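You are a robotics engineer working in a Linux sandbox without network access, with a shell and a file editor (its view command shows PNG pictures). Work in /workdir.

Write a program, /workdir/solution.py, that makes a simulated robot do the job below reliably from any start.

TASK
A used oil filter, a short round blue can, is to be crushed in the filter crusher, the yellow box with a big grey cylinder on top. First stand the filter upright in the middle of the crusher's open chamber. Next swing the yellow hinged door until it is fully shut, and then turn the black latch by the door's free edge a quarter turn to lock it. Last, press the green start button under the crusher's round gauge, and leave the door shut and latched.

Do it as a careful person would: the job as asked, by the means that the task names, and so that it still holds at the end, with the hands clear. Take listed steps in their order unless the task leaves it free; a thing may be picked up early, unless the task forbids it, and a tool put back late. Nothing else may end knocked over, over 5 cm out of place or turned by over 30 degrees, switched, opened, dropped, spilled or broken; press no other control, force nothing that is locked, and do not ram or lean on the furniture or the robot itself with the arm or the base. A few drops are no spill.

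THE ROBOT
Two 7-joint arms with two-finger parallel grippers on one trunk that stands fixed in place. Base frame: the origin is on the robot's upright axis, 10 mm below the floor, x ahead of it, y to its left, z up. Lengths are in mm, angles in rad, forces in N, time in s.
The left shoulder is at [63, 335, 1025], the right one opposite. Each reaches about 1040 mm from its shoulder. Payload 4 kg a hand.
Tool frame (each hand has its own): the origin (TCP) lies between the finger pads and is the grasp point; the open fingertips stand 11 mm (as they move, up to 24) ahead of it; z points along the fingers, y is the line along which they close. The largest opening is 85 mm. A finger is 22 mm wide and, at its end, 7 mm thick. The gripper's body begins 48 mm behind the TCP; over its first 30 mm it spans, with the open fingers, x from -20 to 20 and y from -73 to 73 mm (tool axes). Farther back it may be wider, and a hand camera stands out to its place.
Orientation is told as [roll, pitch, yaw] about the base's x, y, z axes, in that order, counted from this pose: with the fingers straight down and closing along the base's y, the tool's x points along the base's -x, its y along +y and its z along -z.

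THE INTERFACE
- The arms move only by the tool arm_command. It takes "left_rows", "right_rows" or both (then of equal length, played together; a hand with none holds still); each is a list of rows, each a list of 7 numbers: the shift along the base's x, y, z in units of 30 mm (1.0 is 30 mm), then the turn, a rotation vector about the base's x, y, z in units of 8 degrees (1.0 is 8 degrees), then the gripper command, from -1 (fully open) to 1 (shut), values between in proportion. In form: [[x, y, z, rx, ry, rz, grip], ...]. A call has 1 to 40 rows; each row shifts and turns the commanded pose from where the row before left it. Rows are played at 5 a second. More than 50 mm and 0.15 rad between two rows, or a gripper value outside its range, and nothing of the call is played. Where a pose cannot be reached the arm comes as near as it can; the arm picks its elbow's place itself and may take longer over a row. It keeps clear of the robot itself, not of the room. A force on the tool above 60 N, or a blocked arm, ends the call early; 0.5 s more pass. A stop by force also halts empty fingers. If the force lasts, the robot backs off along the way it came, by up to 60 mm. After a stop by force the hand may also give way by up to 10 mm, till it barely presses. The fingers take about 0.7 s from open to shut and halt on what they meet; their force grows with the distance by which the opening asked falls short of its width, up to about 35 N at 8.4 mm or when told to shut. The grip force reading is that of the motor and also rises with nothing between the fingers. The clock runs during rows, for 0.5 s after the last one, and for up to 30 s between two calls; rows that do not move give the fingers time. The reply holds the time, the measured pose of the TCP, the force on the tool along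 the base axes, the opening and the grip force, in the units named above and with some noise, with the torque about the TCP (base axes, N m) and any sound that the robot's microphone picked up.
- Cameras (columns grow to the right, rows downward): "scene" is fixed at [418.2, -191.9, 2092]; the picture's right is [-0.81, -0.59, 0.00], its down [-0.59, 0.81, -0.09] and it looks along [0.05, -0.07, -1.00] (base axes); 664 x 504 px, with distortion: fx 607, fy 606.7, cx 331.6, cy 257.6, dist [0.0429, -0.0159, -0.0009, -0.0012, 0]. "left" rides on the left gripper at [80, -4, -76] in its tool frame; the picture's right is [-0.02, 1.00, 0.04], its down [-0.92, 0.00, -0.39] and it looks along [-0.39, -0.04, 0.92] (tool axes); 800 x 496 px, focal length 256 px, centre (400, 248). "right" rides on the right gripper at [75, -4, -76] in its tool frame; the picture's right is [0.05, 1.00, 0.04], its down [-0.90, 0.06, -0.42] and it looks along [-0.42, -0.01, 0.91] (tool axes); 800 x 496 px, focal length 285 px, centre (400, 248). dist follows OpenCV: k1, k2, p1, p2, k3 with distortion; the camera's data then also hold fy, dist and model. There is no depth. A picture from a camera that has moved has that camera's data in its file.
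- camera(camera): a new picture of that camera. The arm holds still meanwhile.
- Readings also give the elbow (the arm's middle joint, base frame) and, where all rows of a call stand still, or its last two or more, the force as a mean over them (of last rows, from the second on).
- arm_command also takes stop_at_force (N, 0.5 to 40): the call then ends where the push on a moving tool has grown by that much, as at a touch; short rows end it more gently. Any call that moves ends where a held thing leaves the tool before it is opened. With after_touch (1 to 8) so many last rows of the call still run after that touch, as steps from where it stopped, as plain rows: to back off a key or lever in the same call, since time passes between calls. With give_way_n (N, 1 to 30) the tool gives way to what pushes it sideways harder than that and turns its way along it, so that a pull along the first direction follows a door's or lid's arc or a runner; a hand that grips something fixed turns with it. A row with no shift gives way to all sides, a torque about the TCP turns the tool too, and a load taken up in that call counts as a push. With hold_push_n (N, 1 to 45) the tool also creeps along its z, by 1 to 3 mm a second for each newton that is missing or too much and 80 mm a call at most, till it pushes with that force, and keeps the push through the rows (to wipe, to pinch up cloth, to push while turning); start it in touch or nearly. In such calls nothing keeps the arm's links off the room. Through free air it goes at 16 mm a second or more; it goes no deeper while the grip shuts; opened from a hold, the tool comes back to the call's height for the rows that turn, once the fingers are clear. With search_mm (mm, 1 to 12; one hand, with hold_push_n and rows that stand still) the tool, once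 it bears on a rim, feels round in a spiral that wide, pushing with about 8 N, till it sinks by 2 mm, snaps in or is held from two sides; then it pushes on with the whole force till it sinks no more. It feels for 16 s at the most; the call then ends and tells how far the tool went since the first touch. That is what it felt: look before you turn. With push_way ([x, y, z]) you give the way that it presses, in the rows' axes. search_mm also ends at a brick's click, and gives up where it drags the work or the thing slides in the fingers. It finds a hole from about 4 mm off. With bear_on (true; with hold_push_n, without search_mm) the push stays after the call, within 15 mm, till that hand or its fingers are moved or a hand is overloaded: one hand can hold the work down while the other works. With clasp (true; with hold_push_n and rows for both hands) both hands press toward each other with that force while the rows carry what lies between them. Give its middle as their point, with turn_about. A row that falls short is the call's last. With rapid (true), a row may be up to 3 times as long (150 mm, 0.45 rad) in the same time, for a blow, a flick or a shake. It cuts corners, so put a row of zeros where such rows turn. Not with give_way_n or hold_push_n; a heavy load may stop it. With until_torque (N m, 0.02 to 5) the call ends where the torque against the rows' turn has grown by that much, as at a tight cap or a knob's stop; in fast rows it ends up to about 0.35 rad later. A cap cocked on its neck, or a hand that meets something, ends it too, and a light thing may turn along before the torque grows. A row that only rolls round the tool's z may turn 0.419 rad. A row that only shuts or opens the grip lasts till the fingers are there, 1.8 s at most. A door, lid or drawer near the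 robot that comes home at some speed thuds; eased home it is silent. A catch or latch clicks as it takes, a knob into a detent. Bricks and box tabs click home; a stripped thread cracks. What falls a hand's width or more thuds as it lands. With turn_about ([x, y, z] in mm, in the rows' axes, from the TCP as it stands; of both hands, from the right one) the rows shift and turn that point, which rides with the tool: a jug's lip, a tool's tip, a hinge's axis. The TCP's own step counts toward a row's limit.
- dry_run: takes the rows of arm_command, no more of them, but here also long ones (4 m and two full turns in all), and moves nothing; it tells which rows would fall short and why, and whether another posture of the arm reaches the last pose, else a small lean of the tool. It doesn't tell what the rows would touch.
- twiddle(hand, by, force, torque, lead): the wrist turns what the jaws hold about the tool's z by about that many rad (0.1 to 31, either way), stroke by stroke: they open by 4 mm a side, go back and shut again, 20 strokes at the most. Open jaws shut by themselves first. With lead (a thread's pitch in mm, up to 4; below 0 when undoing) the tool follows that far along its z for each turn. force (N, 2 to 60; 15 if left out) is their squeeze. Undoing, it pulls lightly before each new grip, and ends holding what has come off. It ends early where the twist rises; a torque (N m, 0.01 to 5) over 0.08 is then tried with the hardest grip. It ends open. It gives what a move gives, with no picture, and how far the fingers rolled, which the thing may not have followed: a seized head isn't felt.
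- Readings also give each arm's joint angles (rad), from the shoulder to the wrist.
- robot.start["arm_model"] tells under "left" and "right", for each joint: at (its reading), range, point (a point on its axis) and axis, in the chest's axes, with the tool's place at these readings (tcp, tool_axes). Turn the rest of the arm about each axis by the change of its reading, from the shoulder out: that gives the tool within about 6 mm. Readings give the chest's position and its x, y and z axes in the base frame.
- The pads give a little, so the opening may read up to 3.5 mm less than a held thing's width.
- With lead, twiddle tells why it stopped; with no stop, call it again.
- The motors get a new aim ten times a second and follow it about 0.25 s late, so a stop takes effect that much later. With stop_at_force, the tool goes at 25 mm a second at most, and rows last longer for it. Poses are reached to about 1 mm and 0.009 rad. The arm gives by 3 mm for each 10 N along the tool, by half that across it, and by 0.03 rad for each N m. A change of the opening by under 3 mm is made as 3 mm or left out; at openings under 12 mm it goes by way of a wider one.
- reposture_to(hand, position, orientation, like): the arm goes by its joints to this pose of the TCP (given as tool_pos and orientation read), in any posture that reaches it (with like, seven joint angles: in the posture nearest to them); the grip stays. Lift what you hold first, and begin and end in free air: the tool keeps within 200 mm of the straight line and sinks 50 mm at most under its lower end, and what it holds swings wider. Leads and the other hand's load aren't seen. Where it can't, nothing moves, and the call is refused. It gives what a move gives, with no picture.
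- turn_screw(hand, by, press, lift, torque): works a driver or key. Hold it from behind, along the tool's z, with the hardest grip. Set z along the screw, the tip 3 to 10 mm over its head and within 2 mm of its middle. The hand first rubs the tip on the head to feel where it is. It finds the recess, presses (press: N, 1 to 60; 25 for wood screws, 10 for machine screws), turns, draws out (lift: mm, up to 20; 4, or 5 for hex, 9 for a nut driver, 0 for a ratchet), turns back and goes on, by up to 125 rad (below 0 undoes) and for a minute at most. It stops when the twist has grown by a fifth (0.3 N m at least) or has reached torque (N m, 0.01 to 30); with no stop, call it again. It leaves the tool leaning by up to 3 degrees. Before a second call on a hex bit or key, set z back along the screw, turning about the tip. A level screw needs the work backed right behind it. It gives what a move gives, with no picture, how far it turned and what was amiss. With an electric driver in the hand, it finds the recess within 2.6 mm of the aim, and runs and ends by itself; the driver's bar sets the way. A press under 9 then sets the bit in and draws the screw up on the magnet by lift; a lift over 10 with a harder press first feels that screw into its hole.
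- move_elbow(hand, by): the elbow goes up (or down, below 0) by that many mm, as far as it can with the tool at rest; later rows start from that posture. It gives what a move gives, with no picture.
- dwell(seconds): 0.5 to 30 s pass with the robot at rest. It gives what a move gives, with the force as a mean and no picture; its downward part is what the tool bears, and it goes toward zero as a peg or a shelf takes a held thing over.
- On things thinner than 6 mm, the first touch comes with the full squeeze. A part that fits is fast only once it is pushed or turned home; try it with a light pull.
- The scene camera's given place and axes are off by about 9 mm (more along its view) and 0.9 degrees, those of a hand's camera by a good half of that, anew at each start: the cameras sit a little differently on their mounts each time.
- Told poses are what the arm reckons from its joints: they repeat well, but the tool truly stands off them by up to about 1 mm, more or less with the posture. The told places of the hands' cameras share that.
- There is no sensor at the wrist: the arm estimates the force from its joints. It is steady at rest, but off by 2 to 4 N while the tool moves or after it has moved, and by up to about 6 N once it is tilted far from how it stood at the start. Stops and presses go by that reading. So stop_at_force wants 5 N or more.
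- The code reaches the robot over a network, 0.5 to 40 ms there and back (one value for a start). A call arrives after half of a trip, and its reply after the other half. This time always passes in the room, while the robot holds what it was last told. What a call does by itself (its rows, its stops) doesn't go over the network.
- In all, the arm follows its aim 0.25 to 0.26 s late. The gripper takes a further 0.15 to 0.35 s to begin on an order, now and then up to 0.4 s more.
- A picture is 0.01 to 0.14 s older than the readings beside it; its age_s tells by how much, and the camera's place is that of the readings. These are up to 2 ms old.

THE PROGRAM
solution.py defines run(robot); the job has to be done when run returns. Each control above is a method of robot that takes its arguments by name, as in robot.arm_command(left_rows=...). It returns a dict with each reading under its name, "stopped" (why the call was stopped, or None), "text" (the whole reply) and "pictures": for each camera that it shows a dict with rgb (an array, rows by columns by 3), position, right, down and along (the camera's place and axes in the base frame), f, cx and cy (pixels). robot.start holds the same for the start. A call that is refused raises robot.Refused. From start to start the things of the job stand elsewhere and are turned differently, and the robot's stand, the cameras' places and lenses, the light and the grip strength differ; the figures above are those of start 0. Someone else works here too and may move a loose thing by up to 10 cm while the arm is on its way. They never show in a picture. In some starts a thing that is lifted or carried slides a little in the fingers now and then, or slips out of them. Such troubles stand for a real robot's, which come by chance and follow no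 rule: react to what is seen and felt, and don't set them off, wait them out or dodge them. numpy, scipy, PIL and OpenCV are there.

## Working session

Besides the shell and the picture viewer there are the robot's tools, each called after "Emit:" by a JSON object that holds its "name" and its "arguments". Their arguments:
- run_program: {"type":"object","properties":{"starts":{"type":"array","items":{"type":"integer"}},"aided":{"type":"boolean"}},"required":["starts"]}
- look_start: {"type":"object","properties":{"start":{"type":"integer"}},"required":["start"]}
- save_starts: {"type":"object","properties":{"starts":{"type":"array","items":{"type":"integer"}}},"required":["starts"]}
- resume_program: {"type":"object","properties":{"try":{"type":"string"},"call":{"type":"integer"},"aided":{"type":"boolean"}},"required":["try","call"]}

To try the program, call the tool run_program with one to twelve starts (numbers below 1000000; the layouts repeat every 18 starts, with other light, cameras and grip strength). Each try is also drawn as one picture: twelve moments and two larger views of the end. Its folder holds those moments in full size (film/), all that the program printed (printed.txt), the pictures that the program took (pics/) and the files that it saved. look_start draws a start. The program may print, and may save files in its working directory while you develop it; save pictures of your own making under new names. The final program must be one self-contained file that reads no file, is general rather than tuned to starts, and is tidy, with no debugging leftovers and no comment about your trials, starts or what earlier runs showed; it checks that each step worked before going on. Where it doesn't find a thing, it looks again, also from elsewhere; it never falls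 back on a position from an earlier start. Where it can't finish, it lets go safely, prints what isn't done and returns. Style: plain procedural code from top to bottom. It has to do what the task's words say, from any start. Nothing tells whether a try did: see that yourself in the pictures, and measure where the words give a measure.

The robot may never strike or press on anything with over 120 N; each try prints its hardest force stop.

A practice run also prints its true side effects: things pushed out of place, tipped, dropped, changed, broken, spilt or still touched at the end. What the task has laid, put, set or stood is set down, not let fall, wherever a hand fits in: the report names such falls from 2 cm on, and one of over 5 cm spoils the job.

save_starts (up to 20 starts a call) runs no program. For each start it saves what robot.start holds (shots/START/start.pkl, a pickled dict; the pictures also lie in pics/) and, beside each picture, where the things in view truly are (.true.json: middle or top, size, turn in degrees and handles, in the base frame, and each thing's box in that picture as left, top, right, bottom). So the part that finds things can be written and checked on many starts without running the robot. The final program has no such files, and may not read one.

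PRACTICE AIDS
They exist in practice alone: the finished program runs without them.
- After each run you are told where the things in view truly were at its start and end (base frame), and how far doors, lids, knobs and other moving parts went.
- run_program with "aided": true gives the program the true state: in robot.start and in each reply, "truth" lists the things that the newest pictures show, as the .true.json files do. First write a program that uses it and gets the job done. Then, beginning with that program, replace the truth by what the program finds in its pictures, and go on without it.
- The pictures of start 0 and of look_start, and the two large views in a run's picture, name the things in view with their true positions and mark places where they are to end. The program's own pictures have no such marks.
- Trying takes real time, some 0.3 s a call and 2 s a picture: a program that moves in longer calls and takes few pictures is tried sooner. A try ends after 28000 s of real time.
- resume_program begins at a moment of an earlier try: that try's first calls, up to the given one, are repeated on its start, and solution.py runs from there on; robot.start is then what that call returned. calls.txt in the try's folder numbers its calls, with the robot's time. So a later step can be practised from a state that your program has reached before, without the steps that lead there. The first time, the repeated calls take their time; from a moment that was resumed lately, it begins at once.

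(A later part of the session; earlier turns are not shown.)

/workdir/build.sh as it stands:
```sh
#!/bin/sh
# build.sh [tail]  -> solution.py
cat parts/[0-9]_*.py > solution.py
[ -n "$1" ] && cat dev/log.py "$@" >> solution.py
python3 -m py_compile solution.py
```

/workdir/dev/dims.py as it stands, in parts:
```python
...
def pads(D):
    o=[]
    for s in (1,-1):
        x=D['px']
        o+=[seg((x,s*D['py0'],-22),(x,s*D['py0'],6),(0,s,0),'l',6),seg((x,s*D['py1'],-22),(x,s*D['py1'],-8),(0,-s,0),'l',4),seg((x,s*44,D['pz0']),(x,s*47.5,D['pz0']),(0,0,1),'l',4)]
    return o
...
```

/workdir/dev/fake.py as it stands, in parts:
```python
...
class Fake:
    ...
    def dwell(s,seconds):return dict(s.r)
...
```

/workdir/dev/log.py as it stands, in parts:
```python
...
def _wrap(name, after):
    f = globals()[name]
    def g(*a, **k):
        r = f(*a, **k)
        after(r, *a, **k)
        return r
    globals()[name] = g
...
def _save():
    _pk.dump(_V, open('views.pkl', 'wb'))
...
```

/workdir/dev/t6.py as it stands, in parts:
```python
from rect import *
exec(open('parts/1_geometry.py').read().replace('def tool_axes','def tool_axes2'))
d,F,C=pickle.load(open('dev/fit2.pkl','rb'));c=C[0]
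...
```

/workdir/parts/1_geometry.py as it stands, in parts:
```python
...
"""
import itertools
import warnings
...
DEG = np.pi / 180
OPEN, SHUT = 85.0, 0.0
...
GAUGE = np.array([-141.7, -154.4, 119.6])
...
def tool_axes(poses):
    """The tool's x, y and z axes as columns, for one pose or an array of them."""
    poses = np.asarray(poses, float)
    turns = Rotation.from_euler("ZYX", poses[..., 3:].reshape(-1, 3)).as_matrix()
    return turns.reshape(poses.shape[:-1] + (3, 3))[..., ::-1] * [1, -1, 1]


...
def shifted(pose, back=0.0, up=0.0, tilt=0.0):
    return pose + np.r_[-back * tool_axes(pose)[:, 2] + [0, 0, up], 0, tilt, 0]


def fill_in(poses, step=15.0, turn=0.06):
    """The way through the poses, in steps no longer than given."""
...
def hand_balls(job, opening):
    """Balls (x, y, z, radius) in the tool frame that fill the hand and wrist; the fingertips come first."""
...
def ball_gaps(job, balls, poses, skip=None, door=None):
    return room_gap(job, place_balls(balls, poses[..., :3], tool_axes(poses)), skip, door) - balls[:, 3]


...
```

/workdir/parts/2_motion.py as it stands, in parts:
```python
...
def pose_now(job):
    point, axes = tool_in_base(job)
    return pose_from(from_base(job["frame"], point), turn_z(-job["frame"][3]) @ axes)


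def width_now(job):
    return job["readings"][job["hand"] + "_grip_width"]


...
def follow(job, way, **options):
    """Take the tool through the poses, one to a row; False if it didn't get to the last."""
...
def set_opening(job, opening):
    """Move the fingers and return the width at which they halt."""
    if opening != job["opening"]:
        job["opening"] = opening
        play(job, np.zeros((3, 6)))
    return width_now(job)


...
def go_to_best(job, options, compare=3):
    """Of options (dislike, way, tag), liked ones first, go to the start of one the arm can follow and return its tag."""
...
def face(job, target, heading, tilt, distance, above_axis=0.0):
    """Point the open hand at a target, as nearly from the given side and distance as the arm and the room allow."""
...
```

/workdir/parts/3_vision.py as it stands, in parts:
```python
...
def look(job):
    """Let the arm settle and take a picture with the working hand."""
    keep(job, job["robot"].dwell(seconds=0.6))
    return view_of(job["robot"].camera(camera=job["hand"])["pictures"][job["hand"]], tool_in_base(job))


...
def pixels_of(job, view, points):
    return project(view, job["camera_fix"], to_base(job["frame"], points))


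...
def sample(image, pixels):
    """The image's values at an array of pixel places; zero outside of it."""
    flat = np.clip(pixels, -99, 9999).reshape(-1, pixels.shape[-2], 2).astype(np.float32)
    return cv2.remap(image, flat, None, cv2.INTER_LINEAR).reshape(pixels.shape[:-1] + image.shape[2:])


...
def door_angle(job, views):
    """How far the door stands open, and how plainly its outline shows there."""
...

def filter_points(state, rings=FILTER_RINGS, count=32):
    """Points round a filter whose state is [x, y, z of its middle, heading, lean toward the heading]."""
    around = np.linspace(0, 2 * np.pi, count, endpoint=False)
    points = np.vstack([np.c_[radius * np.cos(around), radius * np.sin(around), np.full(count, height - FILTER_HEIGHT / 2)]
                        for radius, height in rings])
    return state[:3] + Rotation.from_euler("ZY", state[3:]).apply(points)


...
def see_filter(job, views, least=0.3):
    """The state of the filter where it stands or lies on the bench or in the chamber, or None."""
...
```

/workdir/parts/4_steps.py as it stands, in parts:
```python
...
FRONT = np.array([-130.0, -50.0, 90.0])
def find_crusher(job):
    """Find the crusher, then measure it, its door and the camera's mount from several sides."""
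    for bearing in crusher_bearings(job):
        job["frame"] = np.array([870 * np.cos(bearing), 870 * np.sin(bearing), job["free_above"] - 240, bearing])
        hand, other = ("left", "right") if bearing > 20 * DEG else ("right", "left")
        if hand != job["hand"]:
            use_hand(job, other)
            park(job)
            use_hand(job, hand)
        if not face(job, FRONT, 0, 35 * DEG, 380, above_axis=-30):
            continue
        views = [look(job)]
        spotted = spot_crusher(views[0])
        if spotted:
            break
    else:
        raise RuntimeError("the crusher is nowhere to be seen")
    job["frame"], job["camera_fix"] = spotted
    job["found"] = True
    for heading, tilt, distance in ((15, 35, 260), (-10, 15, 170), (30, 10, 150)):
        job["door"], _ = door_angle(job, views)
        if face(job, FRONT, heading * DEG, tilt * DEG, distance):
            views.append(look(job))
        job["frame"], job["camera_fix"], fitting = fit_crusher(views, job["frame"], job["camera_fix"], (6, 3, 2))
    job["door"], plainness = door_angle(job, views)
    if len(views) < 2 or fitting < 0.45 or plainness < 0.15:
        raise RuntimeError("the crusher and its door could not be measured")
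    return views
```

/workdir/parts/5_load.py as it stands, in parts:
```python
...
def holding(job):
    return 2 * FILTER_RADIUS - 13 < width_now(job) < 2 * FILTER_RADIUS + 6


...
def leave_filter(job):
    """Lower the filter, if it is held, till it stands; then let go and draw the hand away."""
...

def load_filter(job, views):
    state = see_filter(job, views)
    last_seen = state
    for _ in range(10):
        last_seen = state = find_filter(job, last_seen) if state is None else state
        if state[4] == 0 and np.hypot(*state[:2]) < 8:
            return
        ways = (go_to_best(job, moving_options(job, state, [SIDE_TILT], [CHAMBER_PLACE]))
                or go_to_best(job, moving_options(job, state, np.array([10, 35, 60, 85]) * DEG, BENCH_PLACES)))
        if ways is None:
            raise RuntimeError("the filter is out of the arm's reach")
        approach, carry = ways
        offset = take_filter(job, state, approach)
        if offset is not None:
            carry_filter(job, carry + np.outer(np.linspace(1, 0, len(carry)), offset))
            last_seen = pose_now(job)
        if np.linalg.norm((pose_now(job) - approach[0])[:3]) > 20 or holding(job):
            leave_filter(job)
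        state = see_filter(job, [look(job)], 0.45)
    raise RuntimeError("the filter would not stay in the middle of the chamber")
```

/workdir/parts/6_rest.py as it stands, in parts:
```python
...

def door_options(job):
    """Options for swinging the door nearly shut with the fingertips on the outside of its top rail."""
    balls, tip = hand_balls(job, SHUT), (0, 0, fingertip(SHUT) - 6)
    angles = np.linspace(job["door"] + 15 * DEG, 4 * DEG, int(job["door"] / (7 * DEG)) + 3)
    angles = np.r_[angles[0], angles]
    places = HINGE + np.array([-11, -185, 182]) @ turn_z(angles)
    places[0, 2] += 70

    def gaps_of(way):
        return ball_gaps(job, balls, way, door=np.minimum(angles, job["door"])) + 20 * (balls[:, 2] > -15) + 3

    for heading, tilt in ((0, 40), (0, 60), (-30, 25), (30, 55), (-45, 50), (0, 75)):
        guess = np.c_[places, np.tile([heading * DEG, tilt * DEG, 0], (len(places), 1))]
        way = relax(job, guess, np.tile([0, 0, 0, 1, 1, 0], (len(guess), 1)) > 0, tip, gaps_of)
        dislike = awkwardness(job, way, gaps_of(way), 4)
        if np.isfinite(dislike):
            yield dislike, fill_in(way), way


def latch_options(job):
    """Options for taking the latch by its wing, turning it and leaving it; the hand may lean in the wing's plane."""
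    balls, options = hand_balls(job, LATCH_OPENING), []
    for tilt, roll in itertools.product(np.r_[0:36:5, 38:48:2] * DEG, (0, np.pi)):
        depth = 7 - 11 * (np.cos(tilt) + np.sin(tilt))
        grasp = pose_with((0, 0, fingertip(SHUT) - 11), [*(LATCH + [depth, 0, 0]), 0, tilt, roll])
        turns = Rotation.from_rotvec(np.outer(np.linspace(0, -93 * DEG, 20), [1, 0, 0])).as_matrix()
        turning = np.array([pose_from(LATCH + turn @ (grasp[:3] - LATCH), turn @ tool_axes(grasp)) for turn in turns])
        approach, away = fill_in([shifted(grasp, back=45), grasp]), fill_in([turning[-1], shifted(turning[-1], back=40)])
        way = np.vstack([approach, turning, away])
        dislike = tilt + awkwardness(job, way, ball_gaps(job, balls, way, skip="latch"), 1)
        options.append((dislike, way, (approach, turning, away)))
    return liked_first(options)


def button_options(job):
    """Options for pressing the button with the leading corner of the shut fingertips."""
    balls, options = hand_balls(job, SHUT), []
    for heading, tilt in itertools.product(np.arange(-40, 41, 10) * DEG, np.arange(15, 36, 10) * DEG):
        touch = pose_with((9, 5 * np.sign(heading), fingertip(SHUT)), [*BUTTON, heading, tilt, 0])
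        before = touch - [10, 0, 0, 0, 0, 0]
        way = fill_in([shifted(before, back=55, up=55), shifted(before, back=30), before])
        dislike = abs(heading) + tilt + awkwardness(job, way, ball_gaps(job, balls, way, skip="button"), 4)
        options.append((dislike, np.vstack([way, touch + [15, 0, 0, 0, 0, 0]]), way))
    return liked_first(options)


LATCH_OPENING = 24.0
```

View /tmp/m.png

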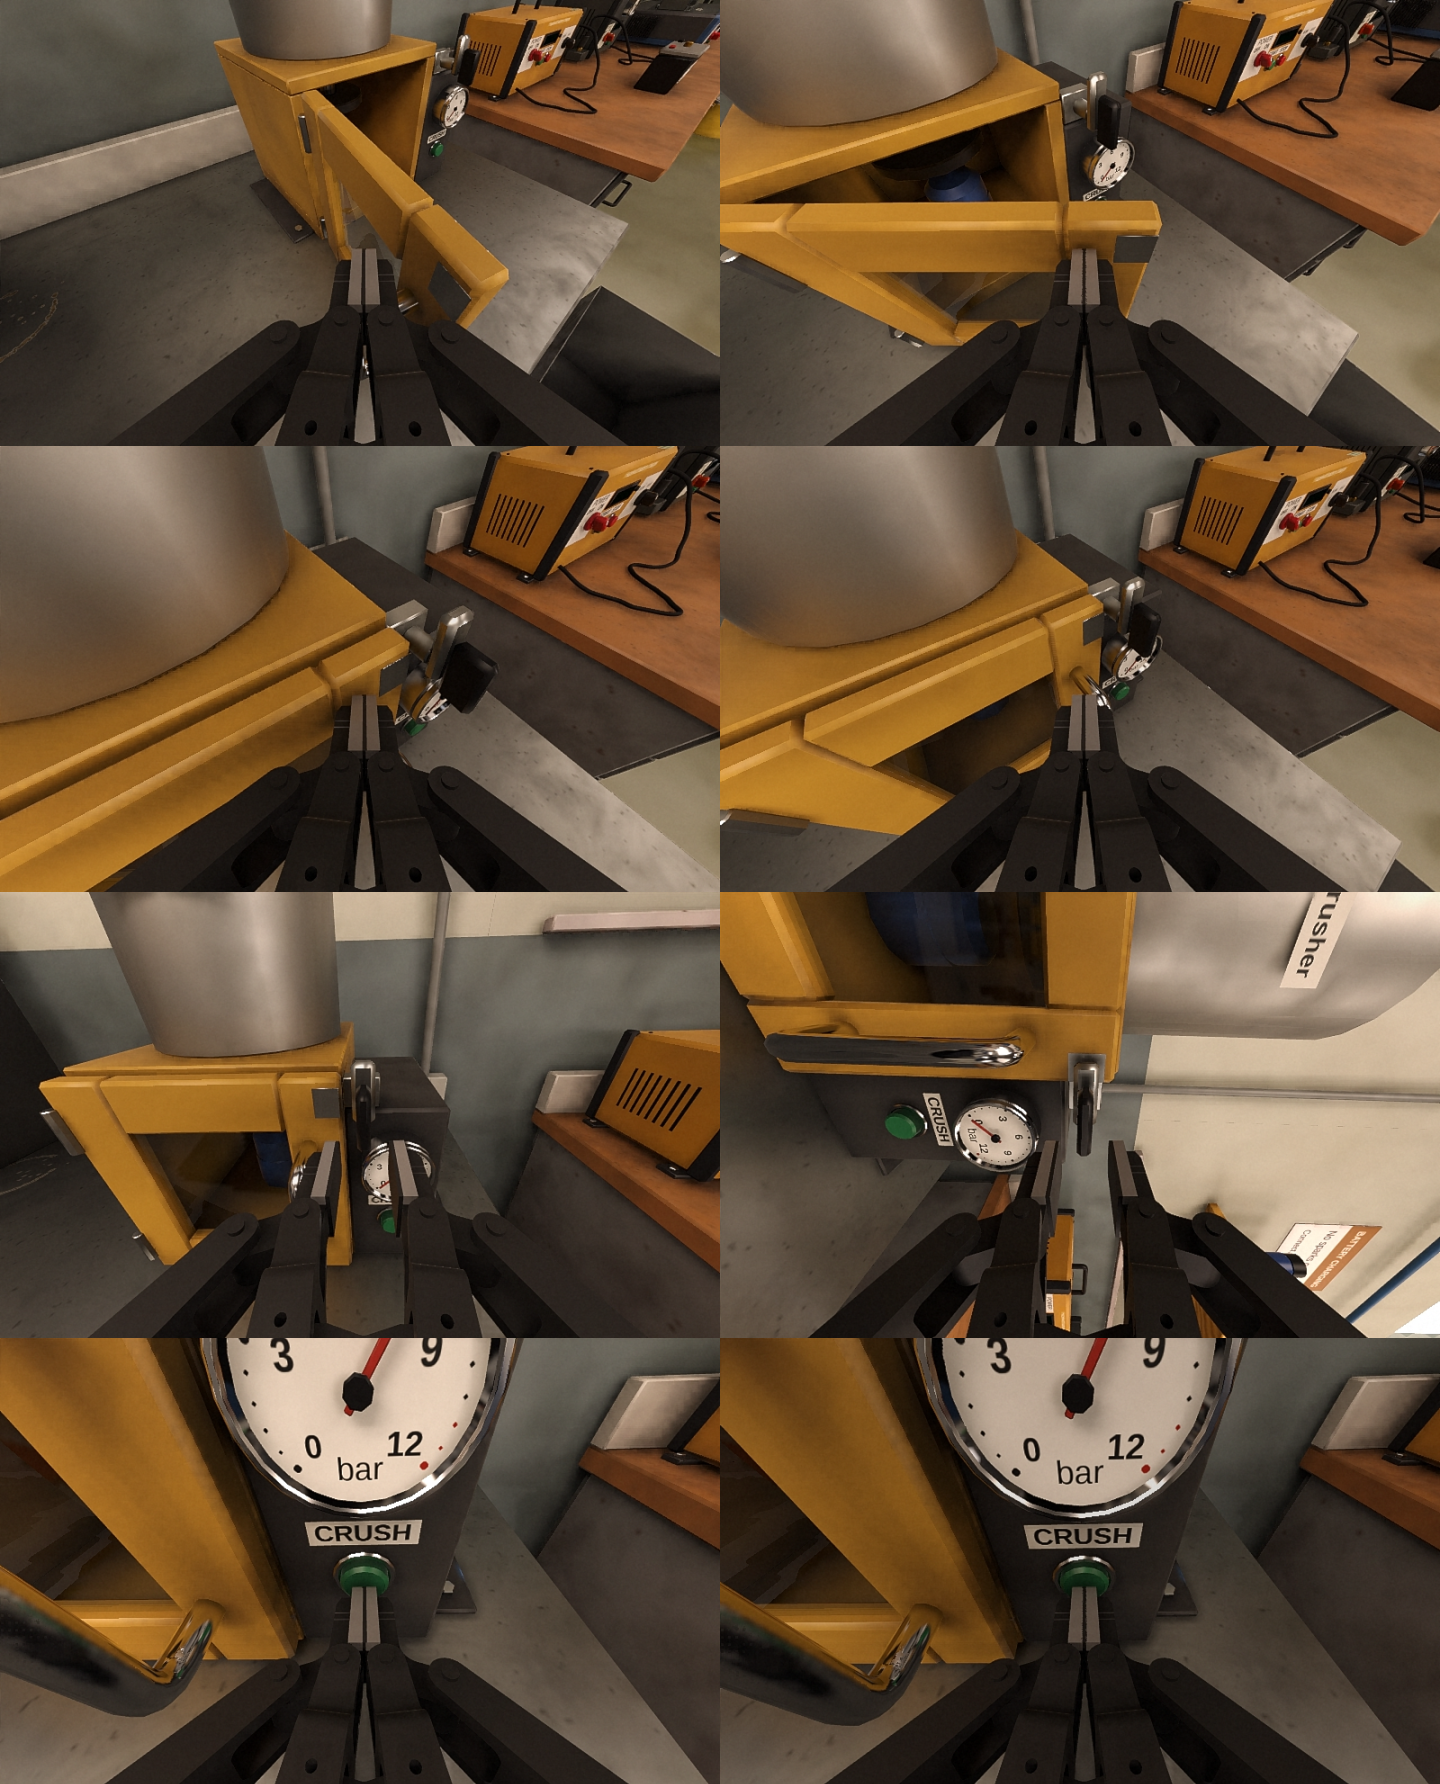

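```bash
cd /workdir && python3 - <<'E'
p='parts/6_rest.py';s=open(p).read()
s=s.replace("\n\nLATCH_OPENING = 24.0\n","").replace("def door_options(job):","LATCH_OPENING = 24.0\nINWARD = np.array([1.0, 0, 0, 0, 0, 0])\n\n\ndef door_options(job):")
s=s.replace("def latch_options(job):",'''def shut_door(job):
    """Swing the door to, then press it home till the fingertips feel it stand where a shut door stands."""
    for force in (10, 25, 40):
        set_opening(job, SHUT)
        way = go_to_best(job, door_options(job))
        if way is None:
            raise RuntimeError("the door is out of the arm's reach")
        if follow(job, fill_in(way, 12)):
            follow(job, fill_in([way[-1], way[-1] + (22 + 0.4 * force) * INWARD], 2), stop_at_force=force)
        pressed = pose_now(job)
        follow(job, fill_in([pressed, shifted(pressed, back=45) - 20 * INWARD]))
        if ball_gaps(job, hand_balls(job, SHUT), pressed, door=0).min() < 4.5:
            job["door"] = 0.0
            return
        job["door"], _ = door_angle(job, [look(job)])
    raise RuntimeError("the door would not shut")


def latch_options(job):''')
s=s.replace("def button_options(job):",'''def lock_latch(job):
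    """Turn the latch; it is locked once the hand has made its quarter turn with the wing still flat between the pads."""
    set_opening(job, LATCH_OPENING)
    ways = go_to_best(job, latch_options(job))
    if ways is None:
        raise RuntimeError("the latch is out of the arm's reach")
    approach, turning, away = ways
    locked = False
    if follow(job, approach, stop_at_force=12) and 5 < set_opening(job, SHUT) < 13:
        follow(job, turning)
        short_by = np.arcsin(tool_axes(pose_now(job))[:, 1] @ tool_axes(turning[0])[:, 1])
        locked = short_by < 3 * DEG and 5 < width_now(job) < 12
    set_opening(job, LATCH_OPENING)
    follow(job, fill_in([pose_now(job), shifted(pose_now(job), back=45)]))
    if not locked:
        raise RuntimeError("the latch would not turn")


def button_options(job):''')
s+='''

def press_button(job):
    """Press the button, harder each time, till the gauge shows that the crusher runs."""
    for force in (15, 28, 40):
        set_opening(job, SHUT)
        way = go_to_best(job, button_options(job))
        if way is None:
            raise RuntimeError("the button is out of the arm's reach")
        if follow(job, way):
            follow(job, fill_in([way[-1], way[-1] + (20 + 0.4 * force) * INWARD], 2), stop_at_force=force)
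        follow(job, way[::-1])
        if needle_turn(job, look(job)) > 30 * DEG:
            return
    raise RuntimeError("the crusher did not start")


def stand_back(job):
    """Take the hand well clear, see the crusher's stroke out and check that the door has stayed shut."""
    if not face(job, FRONT, 0, 25 * DEG, 200):
        raise RuntimeError("the hand could not be taken clear")
    for _ in range(10):
        view = look(job)
        if needle_turn(job, view) < 30 * DEG:
            break
        job["robot"].dwell(seconds=2)
    if door_angle(job, [view])[0] > 4 * DEG:
        raise RuntimeError("the door has come open again")


# ---------------------------------------------------------------- the job

STEPS = [("find the crusher", find_crusher), ("stand the filter in the chamber", load_filter),
         ("shut the door", shut_door), ("lock the latch", lock_latch), ("press the start button", press_button),
         ("leave the door shut with the hands clear", stand_back)]


def run(robot):
    start = robot.start
    job = {"robot": robot, "model": start["arm_model"], "readings": dict(start), "dice": np.random.default_rng(0),
           "hand": None, "found": False, "door": 0.0, "views": [],
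           "free_above": min(start["left_tool_pos"][2], start["right_tool_pos"][2]) - 55}
    for number, (_, step) in enumerate(STEPS):
        try:
            step(job)
        except (RuntimeError, robot.Refused) as trouble:
            print(f"Stopped: {trouble}. Not done: {'; '.join(name for name, _ in STEPS[number:])}.")
            if job["found"] and holding(job):
                with contextlib.suppress(robot.Refused):
                    leave_filter(job)
            return
    print("Done: the filter is in the chamber, the door is shut and latched, and the crusher was started.")
'''
open(p,'w').write(s)
p='parts/1_geometry.py';s=open(p).read();s=s.replace("import itertools","import contextlib\nimport itertools");open(p,'w').write(s)
p='parts/4_steps.py';s=open(p).read();s=s.replace("    return views\n",'    job["views"] = views\n');open(p,'w').write(s)
p='parts/5_load.py';s=open(p).read();s=s.replace("def load_filter(job, views):\n    state = see_filter(job, views)",'def load_filter(job):\n    state = see_filter(job, job["views"])');open(p,'w').write(s)
p='parts/3_vision.py';s=open(p).read();s=s.replace("def filter_points(",'''def needle_turn(job, view):
    """How far the gauge's red needle stands from its zero."""
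    turns = np.arange(0, 240, 3) * DEG
    ways = np.c_[0 * turns, np.sin(135 * DEG - turns), np.cos(135 * DEG - turns)]
    colours = sample(view["image"], pixels_of(job, view, GAUGE + ways[:, None] * np.linspace(8, 20, 9)[:, None]))
    return turns[((colours[..., 0] - colours[..., 1]) / (colours.sum(-1) + 60)).mean(1).argmax()]


def filter_points(''');open(p,'w').write(s)
E
cat > dev/tail_full.py <<'E'
_wrap('needle_turn', lambda r, *a: print('  needle', r / DEG))
_wrap('door_angle', lambda r, *a: print('  door_angle', r[0] / DEG, round(r[1], 2)))
_run = run
def run(robot):
    import io, contextlib
    buf = io.StringIO()
    try:
        with contextlib.redirect_stdout(buf): _run(robot)
    finally:
        _save(); open('log.txt', 'w').write(buf.getvalue())
        L = buf.getvalue().split('\n')
        print('\n'.join(l[:150] for l in L if l.startswith(('Done', 'Stopped', '  travel False', '  !!')) and 'as much as was asked' not in l))
        print('seen', ' '.join(l[7:].replace('   ', ' ').replace('  ', ' ').replace(' 0. 0. ', '') for l in L if l.startswith('  seen')), '|', ' '.join(l for l in L if l.startswith('  needle'))[:80], [l for l in L if l.startswith('  door_a')][-1:])
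E
./build.sh dev/tail_full.py
```

```text
(no output)
```

Emit:
{"name": "run_program", "arguments": {"starts": [0,2,3,7,8,14], "aided": true}}

```text
start 0: the program ran to its end; ended at 158 s after 80 calls; force stops 0; side effects: none; picture: runs/011_start0/film.png
truly, at the start (base frame, mm): used oil filter middle [729.0, -311.0, 915.0], turned 131.0 degrees; filter crusher chamber top [891.0, -10.0, 920.0], turned -86.0 degrees; filter crusher door middle [629.0, 104.0, 1012.0], turned to 105.6 degrees (shut 0.0, open 110.0); filter crusher door latch middle [746.0, -148.0, 1111.0], turned to 90.0 degrees (shut 0.0, open 90.0); filter crusher start button middle [776.0, -174.0, 960.0], slid to -0.0 (shut 0.0, open 5.0)
truly, at the end (base frame, mm): used oil filter middle [893.0, -10.0, 945.0], turned 131.0 degrees; filter crusher chamber top [891.0, -10.0, 920.0], turned -86.0 degrees; filter crusher door middle [759.0, -24.0, 1012.0], turned to -0.0 degrees (shut 0.0, open 110.0); filter crusher door latch middle [745.0, -143.0, 1106.0], turned to -0.0 degrees (shut 0.0, open 90.0); filter crusher start button middle [776.0, -174.0, 960.0], slid to -0.0 (shut 0.0, open 5.0); oil filter crusher gauge needle middle [759.0, -169.0, 1034.0], turned to 0.0 degrees (shut 0.0, open 270.0); crusher ram middle [891.0, -10.0, 1101.0], slid to 0.1 (shut 0.0, open 85.0); filter dome middle [893.0, -10.0, 946.0], slid to 38.0 (shut 0.0, open 38.0); coolant jug middle [491.0, 765.0, 960.0], turned -176.0 degrees
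truly, parts that move: filter crusher door turns from 0 (shut) to 110 (open) degrees: 105.6 at the start, -0 to 105.6 on the way, -0 at the end; filter crusher door latch turns from 0 (shut) to 90 (open) degrees: 90 at the start, -0 to 90 on the way, -0 at the end; filter crusher start button slides from 0 (shut) to 5 (open) mm: -0 at the start, -0 to 3.1 on the way, -0 at the end; filter dome slides from 0 (shut) to 38 (open) mm: 0 at the start, 0 to 38 on the way, 38 at the end; oil filter crusher gauge needle turns from 0 (shut) to 270 (open) degrees: -0 at the start, -0 to 168 on the way, 0 at the end; crusher ram slides from 0 (shut) to 85 (open) mm: 0.1 at the start, 0.1 to 79.6 on the way, 0.1 at the end
Done: the filter is in the chamber, the door is shut and latched, and the crusher was started.
seen [-183.3 -289.4 15.  0.  0. ] [-183.5 -288.8 15.  0.  0. ] [-182.9 -288.7 15.  0.  0. ] [ 2.4 -0.2 45.] |   needle 168.0   needle 0.0 ['  door_angle 0.0 0.49']

start 2: the program ran to its end; ended at 176 s after 88 calls; force stops 0; side effects: none; picture: runs/011_start2/film.png
truly, at the start (base frame, mm): used oil filter middle [546.0, -187.0, 912.0], turned -113.0 degrees; filter crusher chamber top [880.0, -48.0, 917.0], turned -86.0 degrees; filter crusher door middle [618.0, 70.0, 1009.0], turned to 108.2 degrees (shut 0.0, open 110.0); filter crusher door latch middle [735.0, -187.0, 1108.0], turned to 90.0 degrees (shut 0.0, open 90.0); filter crusher start button middle [766.0, -213.0, 957.0], slid to -0.0 (shut 0.0, open 5.0); filter dome middle [546.0, -187.0, 951.0], slid to 0.0 (shut 0.0, open 38.0)
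truly, at the end (base frame, mm): used oil filter middle [880.0, -50.0, 942.0], turned -84.0 degrees; filter crusher chamber top [880.0, -48.0, 917.0], turned -86.0 degrees; filter crusher door middle [748.0, -63.0, 1009.0], turned to -0.0 degrees (shut 0.0, open 110.0); filter crusher door latch middle [735.0, -182.0, 1103.0], turned to -0.0 degrees (shut 0.0, open 90.0); filter crusher start button middle [766.0, -213.0, 957.0], slid to -0.0 (shut 0.0, open 5.0); oil filter crusher gauge needle middle [749.0, -208.0, 1031.0], turned to 0.0 degrees (shut 0.0, open 270.0); crusher ram middle [880.0, -48.0, 1098.0], slid to 0.1 (shut 0.0, open 85.0); filter dome middle [880.0, -50.0, 943.0], slid to 38.0 (shut 0.0, open 38.0); coolant jug middle [477.0, 709.0, 957.0], turned -176.0 degrees
truly, parts that move: filter crusher door turns from 0 (shut) to 110 (open) degrees: 108.2 at the start, -0 to 108.2 on the way, -0 at the end; filter crusher door latch turns from 0 (shut) to 90 (open) degrees: 90 at the start, -0 to 90 on the way, -0 at the end; filter crusher start button slides from 0 (shut) to 5 (open) mm: -0 at the start, -0 to 2.1 on the way, -0 at the end; filter dome slides from 0 (shut) to 38 (open) mm: 0 at the start, 0 to 38 on the way, 38 at the end; oil filter crusher gauge needle turns from 0 (shut) to 270 (open) degrees: -0 at the start, -0 to 168 on the way, 0 at the end; crusher ram slides from 0 (shut) to 85 (open) mm: 0.1 at the start, 0.1 to 79.6 on the way, 0.1 at the end
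Done: the filter is in the chamber, the door is shut and latched, and the crusher was started.
seen [-343.2 -112. 15.  0.  0. ] [-343.3 -113.2 15.  0.  0. ] [-343.4 -113.2 15.  0.  0. ] [ 1.8 -0.1 45.] |   needle 171.0   needle 0.0 ['  door_angle 0.0 0.54']

start 3: the program ran to its end; ended at 188 s after 95 calls; force stops 0; side effects: none; picture: runs/011_start3/film.png
truly, at the start (base frame, mm): used oil filter middle [461.0, -95.0, 903.0], turned 78.0 degrees; filter crusher chamber top [840.0, -128.0, 908.0], turned -92.0 degrees; filter crusher door middle [590.0, -1.0, 1000.0], turned to 97.1 degrees (shut 0.0, open 110.0); filter crusher door latch middle [680.0, -249.0, 1099.0], turned to 90.0 degrees (shut 0.0, open 90.0); filter crusher start button middle [707.0, -278.0, 948.0], slid to -0.0 (shut 0.0, open 5.0); filter dome middle [461.0, -95.0, 942.0], slid to 0.0 (shut 0.0, open 38.0); oil filter crusher gauge needle middle [691.0, -271.0, 1022.0], turned to -0.0 degrees (shut 0.0, open 270.0)
truly, at the end (base frame, mm): used oil filter middle [842.0, -130.0, 933.0], turned 84.0 degrees; filter crusher chamber top [840.0, -128.0, 908.0], turned -92.0 degrees; filter crusher door middle [707.0, -127.0, 1000.0], turned to -0.0 degrees (shut 0.0, open 110.0); filter crusher door latch middle [680.0, -243.0, 1094.0], turned to -0.0 degrees (shut 0.0, open 90.0); filter crusher start button middle [707.0, -278.0, 948.0], slid to -0.0 (shut 0.0, open 5.0); oil filter crusher gauge needle middle [691.0, -271.0, 1022.0], turned to 0.0 degrees (shut 0.0, open 270.0); crusher ram middle [840.0, -128.0, 1089.0], slid to 0.1 (shut 0.0, open 85.0); filter dome middle [842.0, -130.0, 934.0], slid to 38.0 (shut 0.0, open 38.0)
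truly, parts that move: filter crusher door turns from 0 (shut) to 110 (open) degrees: 97.1 at the start, -0 to 97.1 on the way, -0 at the end; filter crusher door latch turns from 0 (shut) to 90 (open) degrees: 90 at the start, -0 to 90 on the way, -0 at the end; filter crusher start button slides from 0 (shut) to 5 (open) mm: -0 at the start, -0 to 5 on the way, -0 at the end; filter dome slides from 0 (shut) to 38 (open) mm: 0 at the start, 0 to 38 on the way, 38 at the end; oil filter crusher gauge needle turns from 0 (shut) to 270 (open) degrees: -0 at the start, -0 to 168 on the way, 0 at the end; screenwash tap turns from 0 (shut) to 90 (open) degrees: -0 at the start, -0 to -0 on the way, -0 at the end; crusher ram slides from 0 (shut) to 85 (open) mm: 0.1 at the start, 0.1 to 79.6 on the way, 0.1 at the end
  !! 76.8 ['stopped in row 16 (right hand): the held thing left the tool; the commanded pose is now the measured one']
  !! 162.8 ["right hand out of reach, approached as far as the arm can: row 1 (row 1: the arm can't take that pose from this posture; short by 0.0 mm 
Done: the filter is in the chamber, the door is shut and latched, and the crusher was started.
seen [-382.4 16.8 15.  0.  0. ] [-382.9 17.1 15.  0.  0. ] [-382.3 16.5 15.  0.  0. ] [-224.5 1.1 15.  0.  0. ] [-225.  0.6 15.  0.  0. ] [-224.2 0.1 15.  0.  0. ] [ 3.5 -1. 45.] |   needle 168.0   needle 0.0 ['  door_angle -1.0 0.54']

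start 7: the program ran to its end; ended at 287 s after 141 calls; force stops 0; side effects: none; picture: runs/011_start7/film.png
truly, at the start (base frame, mm): used oil filter middle [326.0, -541.0, 896.0], turned -124.0 degrees; filter crusher chamber top [496.0, -774.0, 901.0], turned -140.0 degrees; filter crusher door middle [416.0, -506.0, 994.0], turned to 95.6 degrees (shut 0.0, open 110.0); filter crusher door latch middle [298.0, -738.0, 1093.0], turned to 90.0 degrees (shut 0.0, open 90.0); filter crusher start button middle [295.0, -778.0, 941.0], slid to -0.0 (shut 0.0, open 5.0); filter dome middle [326.0, -541.0, 936.0], slid to 0.0 (shut 0.0, open 38.0); oil filter crusher gauge needle middle [289.0, -762.0, 1015.0], turned to -0.0 degrees (shut 0.0, open 270.0); crusher ram middle [496.0, -774.0, 1083.0], slid to 0.1 (shut 0.0, open 85.0)
truly, at the end (base frame, mm): used oil filter middle [495.0, -774.0, 926.0], turned 127.0 degrees; filter crusher door middle [406.0, -676.0, 994.0], turned to -0.0 degrees (shut 0.0, open 110.0); filter crusher door latch middle [302.0, -735.0, 1087.0], turned to -0.0 degrees (shut 0.0, open 90.0); filter crusher start button middle [295.0, -778.0, 941.0], slid to -0.0 (shut 0.0, open 5.0); oil filter crusher gauge needle middle [289.0, -762.0, 1015.0], turned to 0.0 degrees (shut 0.0, open 270.0); filter dome middle [495.0, -774.0, 928.0], slid to 38.0 (shut 0.0, open 38.0)
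truly, parts that move: filter crusher door turns from 0 (shut) to 110 (open) degrees: 95.6 at the start, -0 to 95.6 on the way, -0 at the end; filter crusher door latch turns from 0 (shut) to 90 (open) degrees: 90 at the start, -0 to 90 on the way, -0 at the end; filter crusher start button slides from 0 (shut) to 5 (open) mm: -0 at the start, -0 to 5 on the way, -0 at the end; filter dome slides from 0 (shut) to 38 (open) mm: 0 at the start, 0 to 38 on the way, 38 at the end; oil filter crusher gauge needle turns from 0 (shut) to 270 (open) degrees: -0 at the start, -0 to 168 on the way, 0 at the end; crusher ram slides from 0 (shut) to 85 (open) mm: 0.1 at the start, 0.1 to 67.1 on the way, 67.1 at the end
  travel False [-0.1  0.6 -0.5  0.2 -2.1  0.9  2.1]
  travel False [-0.8  0.8 -1.6  0.1 -1.9  1.4  1.8]
  travel False [-0.9  0.8 -1.6  0.1 -1.9  1.4  1.8]
  travel False [-0.4  0.6 -0.9  0.3 -2.2  1.2  2.1]
  travel False [-0.4  0.6 -0.8  0.3 -2.2  1.2  2.1]
  travel False [-0.5  0.7 -1.   0.3 -2.1  1.3  2. ]
  travel False [-0.6  0.6 -1.1  0.5 -2.2  1.4  2.1]
  travel False [-0.6  0.6 -1.1  0.5 -2.2  1.4  2.1]
  travel False [-0.4  0.5 -0.8  0.5 -2.4  1.3  2.2]
  travel False [-0.6  0.5  0.5  0.4  2.2  1.4 -0.7]
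  travel False [-0.2  0.1 -0.8  0.1 -0.6 -0.5 -0.5]
Done: the filter is in the chamber, the door is shut and latched, and the crusher was started.
seen [-286.7 22.4 15.  0.  0. ] [-287.1 22.7 15.  0.  0. ] [-286.7 24.2 15.  0.  0. ] [-161.  3.6 15.  0.  0. ] [-161.1 3.8 15.  0.  0. ] [-165.7 0.7 15.  0.  0. ] [-198.8 -17.2 15.  0.  0. ] [-200.3 -18.8 15.  0.  0. ] [-198.4 -17.5 15.  0.  0. ] [-240.9 -40.4 15.  0.  0. ] [-239.9 -39.8 15.  0.  0. ] [-239.6 -39.4 15.  0.  0. ] [ 0.4 -0.4 45.] |   needle 168.0   needle 0.0 ['  door_angle -0.5 0.54']

start 8: the program ran to its end; ended at 175 s after 82 calls; force stops 0; side effects: none; picture: runs/011_start8/film.png
truly, at the start (base frame, mm): used oil filter middle [490.0, 138.0, 901.0], turned -132.0 degrees; filter crusher chamber top [881.0, -25.0, 906.0], turned -87.0 degrees; filter crusher door middle [619.0, 82.0, 998.0], turned to 100.0 degrees (shut 0.0, open 110.0); filter crusher door latch middle [733.0, -161.0, 1097.0], turned to 90.0 degrees (shut 0.0, open 90.0); filter crusher start button middle [763.0, -187.0, 946.0], slid to -0.0 (shut 0.0, open 5.0); filter dome middle [490.0, 138.0, 940.0], slid to 0.0 (shut 0.0, open 38.0); oil filter crusher gauge needle middle [747.0, -182.0, 1020.0], turned to -0.0 degrees (shut 0.0, open 270.0)
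truly, at the end (base frame, mm): used oil filter middle [882.0, -25.0, 931.0], turned -132.0 degrees; filter crusher chamber top [881.0, -25.0, 906.0], turned -87.0 degrees; filter crusher door middle [748.0, -37.0, 998.0], turned to -0.0 degrees (shut 0.0, open 110.0); filter crusher door latch middle [733.0, -156.0, 1092.0], turned to -0.0 degrees (shut 0.0, open 90.0); filter crusher start button middle [763.0, -187.0, 946.0], slid to -0.0 (shut 0.0, open 5.0); oil filter crusher gauge needle middle [747.0, -182.0, 1020.0], turned to 0.0 degrees (shut 0.0, open 270.0); crusher ram middle [881.0, -25.0, 1087.0], slid to 0.1 (shut 0.0, open 85.0); filter dome middle [882.0, -25.0, 932.0], slid to 38.0 (shut 0.0, open 38.0); screenwash jug middle [472.0, 627.0, 946.0], turned 158.0 degrees
truly, parts that move: filter crusher door turns from 0 (shut) to 110 (open) degrees: 100 at the start, -0 to 100 on the way, -0 at the end; filter crusher door latch turns from 0 (shut) to 90 (open) degrees: 90 at the start, -0 to 90 on the way, -0 at the end; filter crusher start button slides from 0 (shut) to 5 (open) mm: -0 at the start, -0 to 2.3 on the way, -0 at the end; filter dome slides from 0 (shut) to 38 (open) mm: 0 at the start, 0 to 38 on the way, 38 at the end; oil filter crusher gauge needle turns from 0 (shut) to 270 (open) degrees: -0 at the start, -0 to 168 on the way, 0 at the end; crusher ram slides from 0 (shut) to 85 (open) mm: 0.1 at the start, 0.1 to 79.6 on the way, 0.1 at the end
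Done: the filter is in the chamber, the door is shut and latched, and the crusher was started.
seen [-379.3 187.1 15.  0.  0. ] [-379.7 187.8 15.  0.  0. ] [-379.4 188. 15.  0.  0. ] [ 2.2 0.1 45.] |   needle 165.0   needle 0.0 ['  door_angle -1.0 0.55']

start 14: the program ran to its end; ended at 169 s after 85 calls; force stops 0; side effects: none; picture: runs/011_start14/film.png
truly, at the start (base frame, mm): used oil filter middle [692.0, -58.0, 911.0], turned 175.0 degrees; filter crusher chamber top [885.0, -56.0, 916.0], turned -85.0 degrees; filter crusher door middle [622.0, 55.0, 1008.0], turned to 105.2 degrees (shut 0.0, open 110.0); filter crusher door latch middle [740.0, -195.0, 1107.0], turned to 90.0 degrees (shut 0.0, open 90.0); filter crusher start button middle [771.0, -221.0, 956.0], slid to -0.0 (shut 0.0, open 5.0)
truly, at the end (base frame, mm): used oil filter middle [887.0, -57.0, 941.0], turned 175.0 degrees; filter crusher chamber top [885.0, -56.0, 916.0], turned -85.0 degrees; filter crusher door middle [753.0, -71.0, 1008.0], turned to -0.0 degrees (shut 0.0, open 110.0); filter crusher door latch middle [740.0, -190.0, 1102.0], turned to -0.0 degrees (shut 0.0, open 90.0); filter crusher start button middle [771.0, -221.0, 956.0], slid to -0.0 (shut 0.0, open 5.0); oil filter crusher gauge needle middle [754.0, -216.0, 1030.0], turned to 0.0 degrees (shut 0.0, open 270.0); crusher ram middle [885.0, -56.0, 1097.0], slid to 0.1 (shut 0.0, open 85.0); filter dome middle [887.0, -57.0, 942.0], slid to 38.0 (shut 0.0, open 38.0); screenwash jug middle [485.0, 636.0, 956.0], turned -175.0 degrees
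truly, parts that move: filter crusher door turns from 0 (shut) to 110 (open) degrees: 105.2 at the start, 0 to 105.2 on the way, -0 at the end; filter crusher door latch turns from 0 (shut) to 90 (open) degrees: 90 at the start, -0 to 90 on the way, -0 at the end; filter crusher start button slides from 0 (shut) to 5 (open) mm: -0 at the start, -0 to 4.9 on the way, -0 at the end; filter dome slides from 0 (shut) to 38 (open) mm: 0 at the start, 0 to 38 on the way, 38 at the end; oil filter crusher gauge needle turns from 0 (shut) to 270 (open) degrees: -0 at the start, -0 to 168 on the way, 0 at the end; crusher ram slides from 0 (shut) to 85 (open) mm: 0.1 at the start, 0.1 to 79.6 on the way, 0.1 at the end
  !! 117.2 ['heard: click']
Done: the filter is in the chamber, the door is shut and latched, and the crusher was started.
seen [-193.3 13. 15.  0.  0. ] [-193.1 13.9 15.  0.  0. ] [-192.1 14.3 15.  0.  0. ] [ 4.3 -0.1 45.] |   needle 165.0   needle 0.0 ['  door_angle -1.0 0.64']
```

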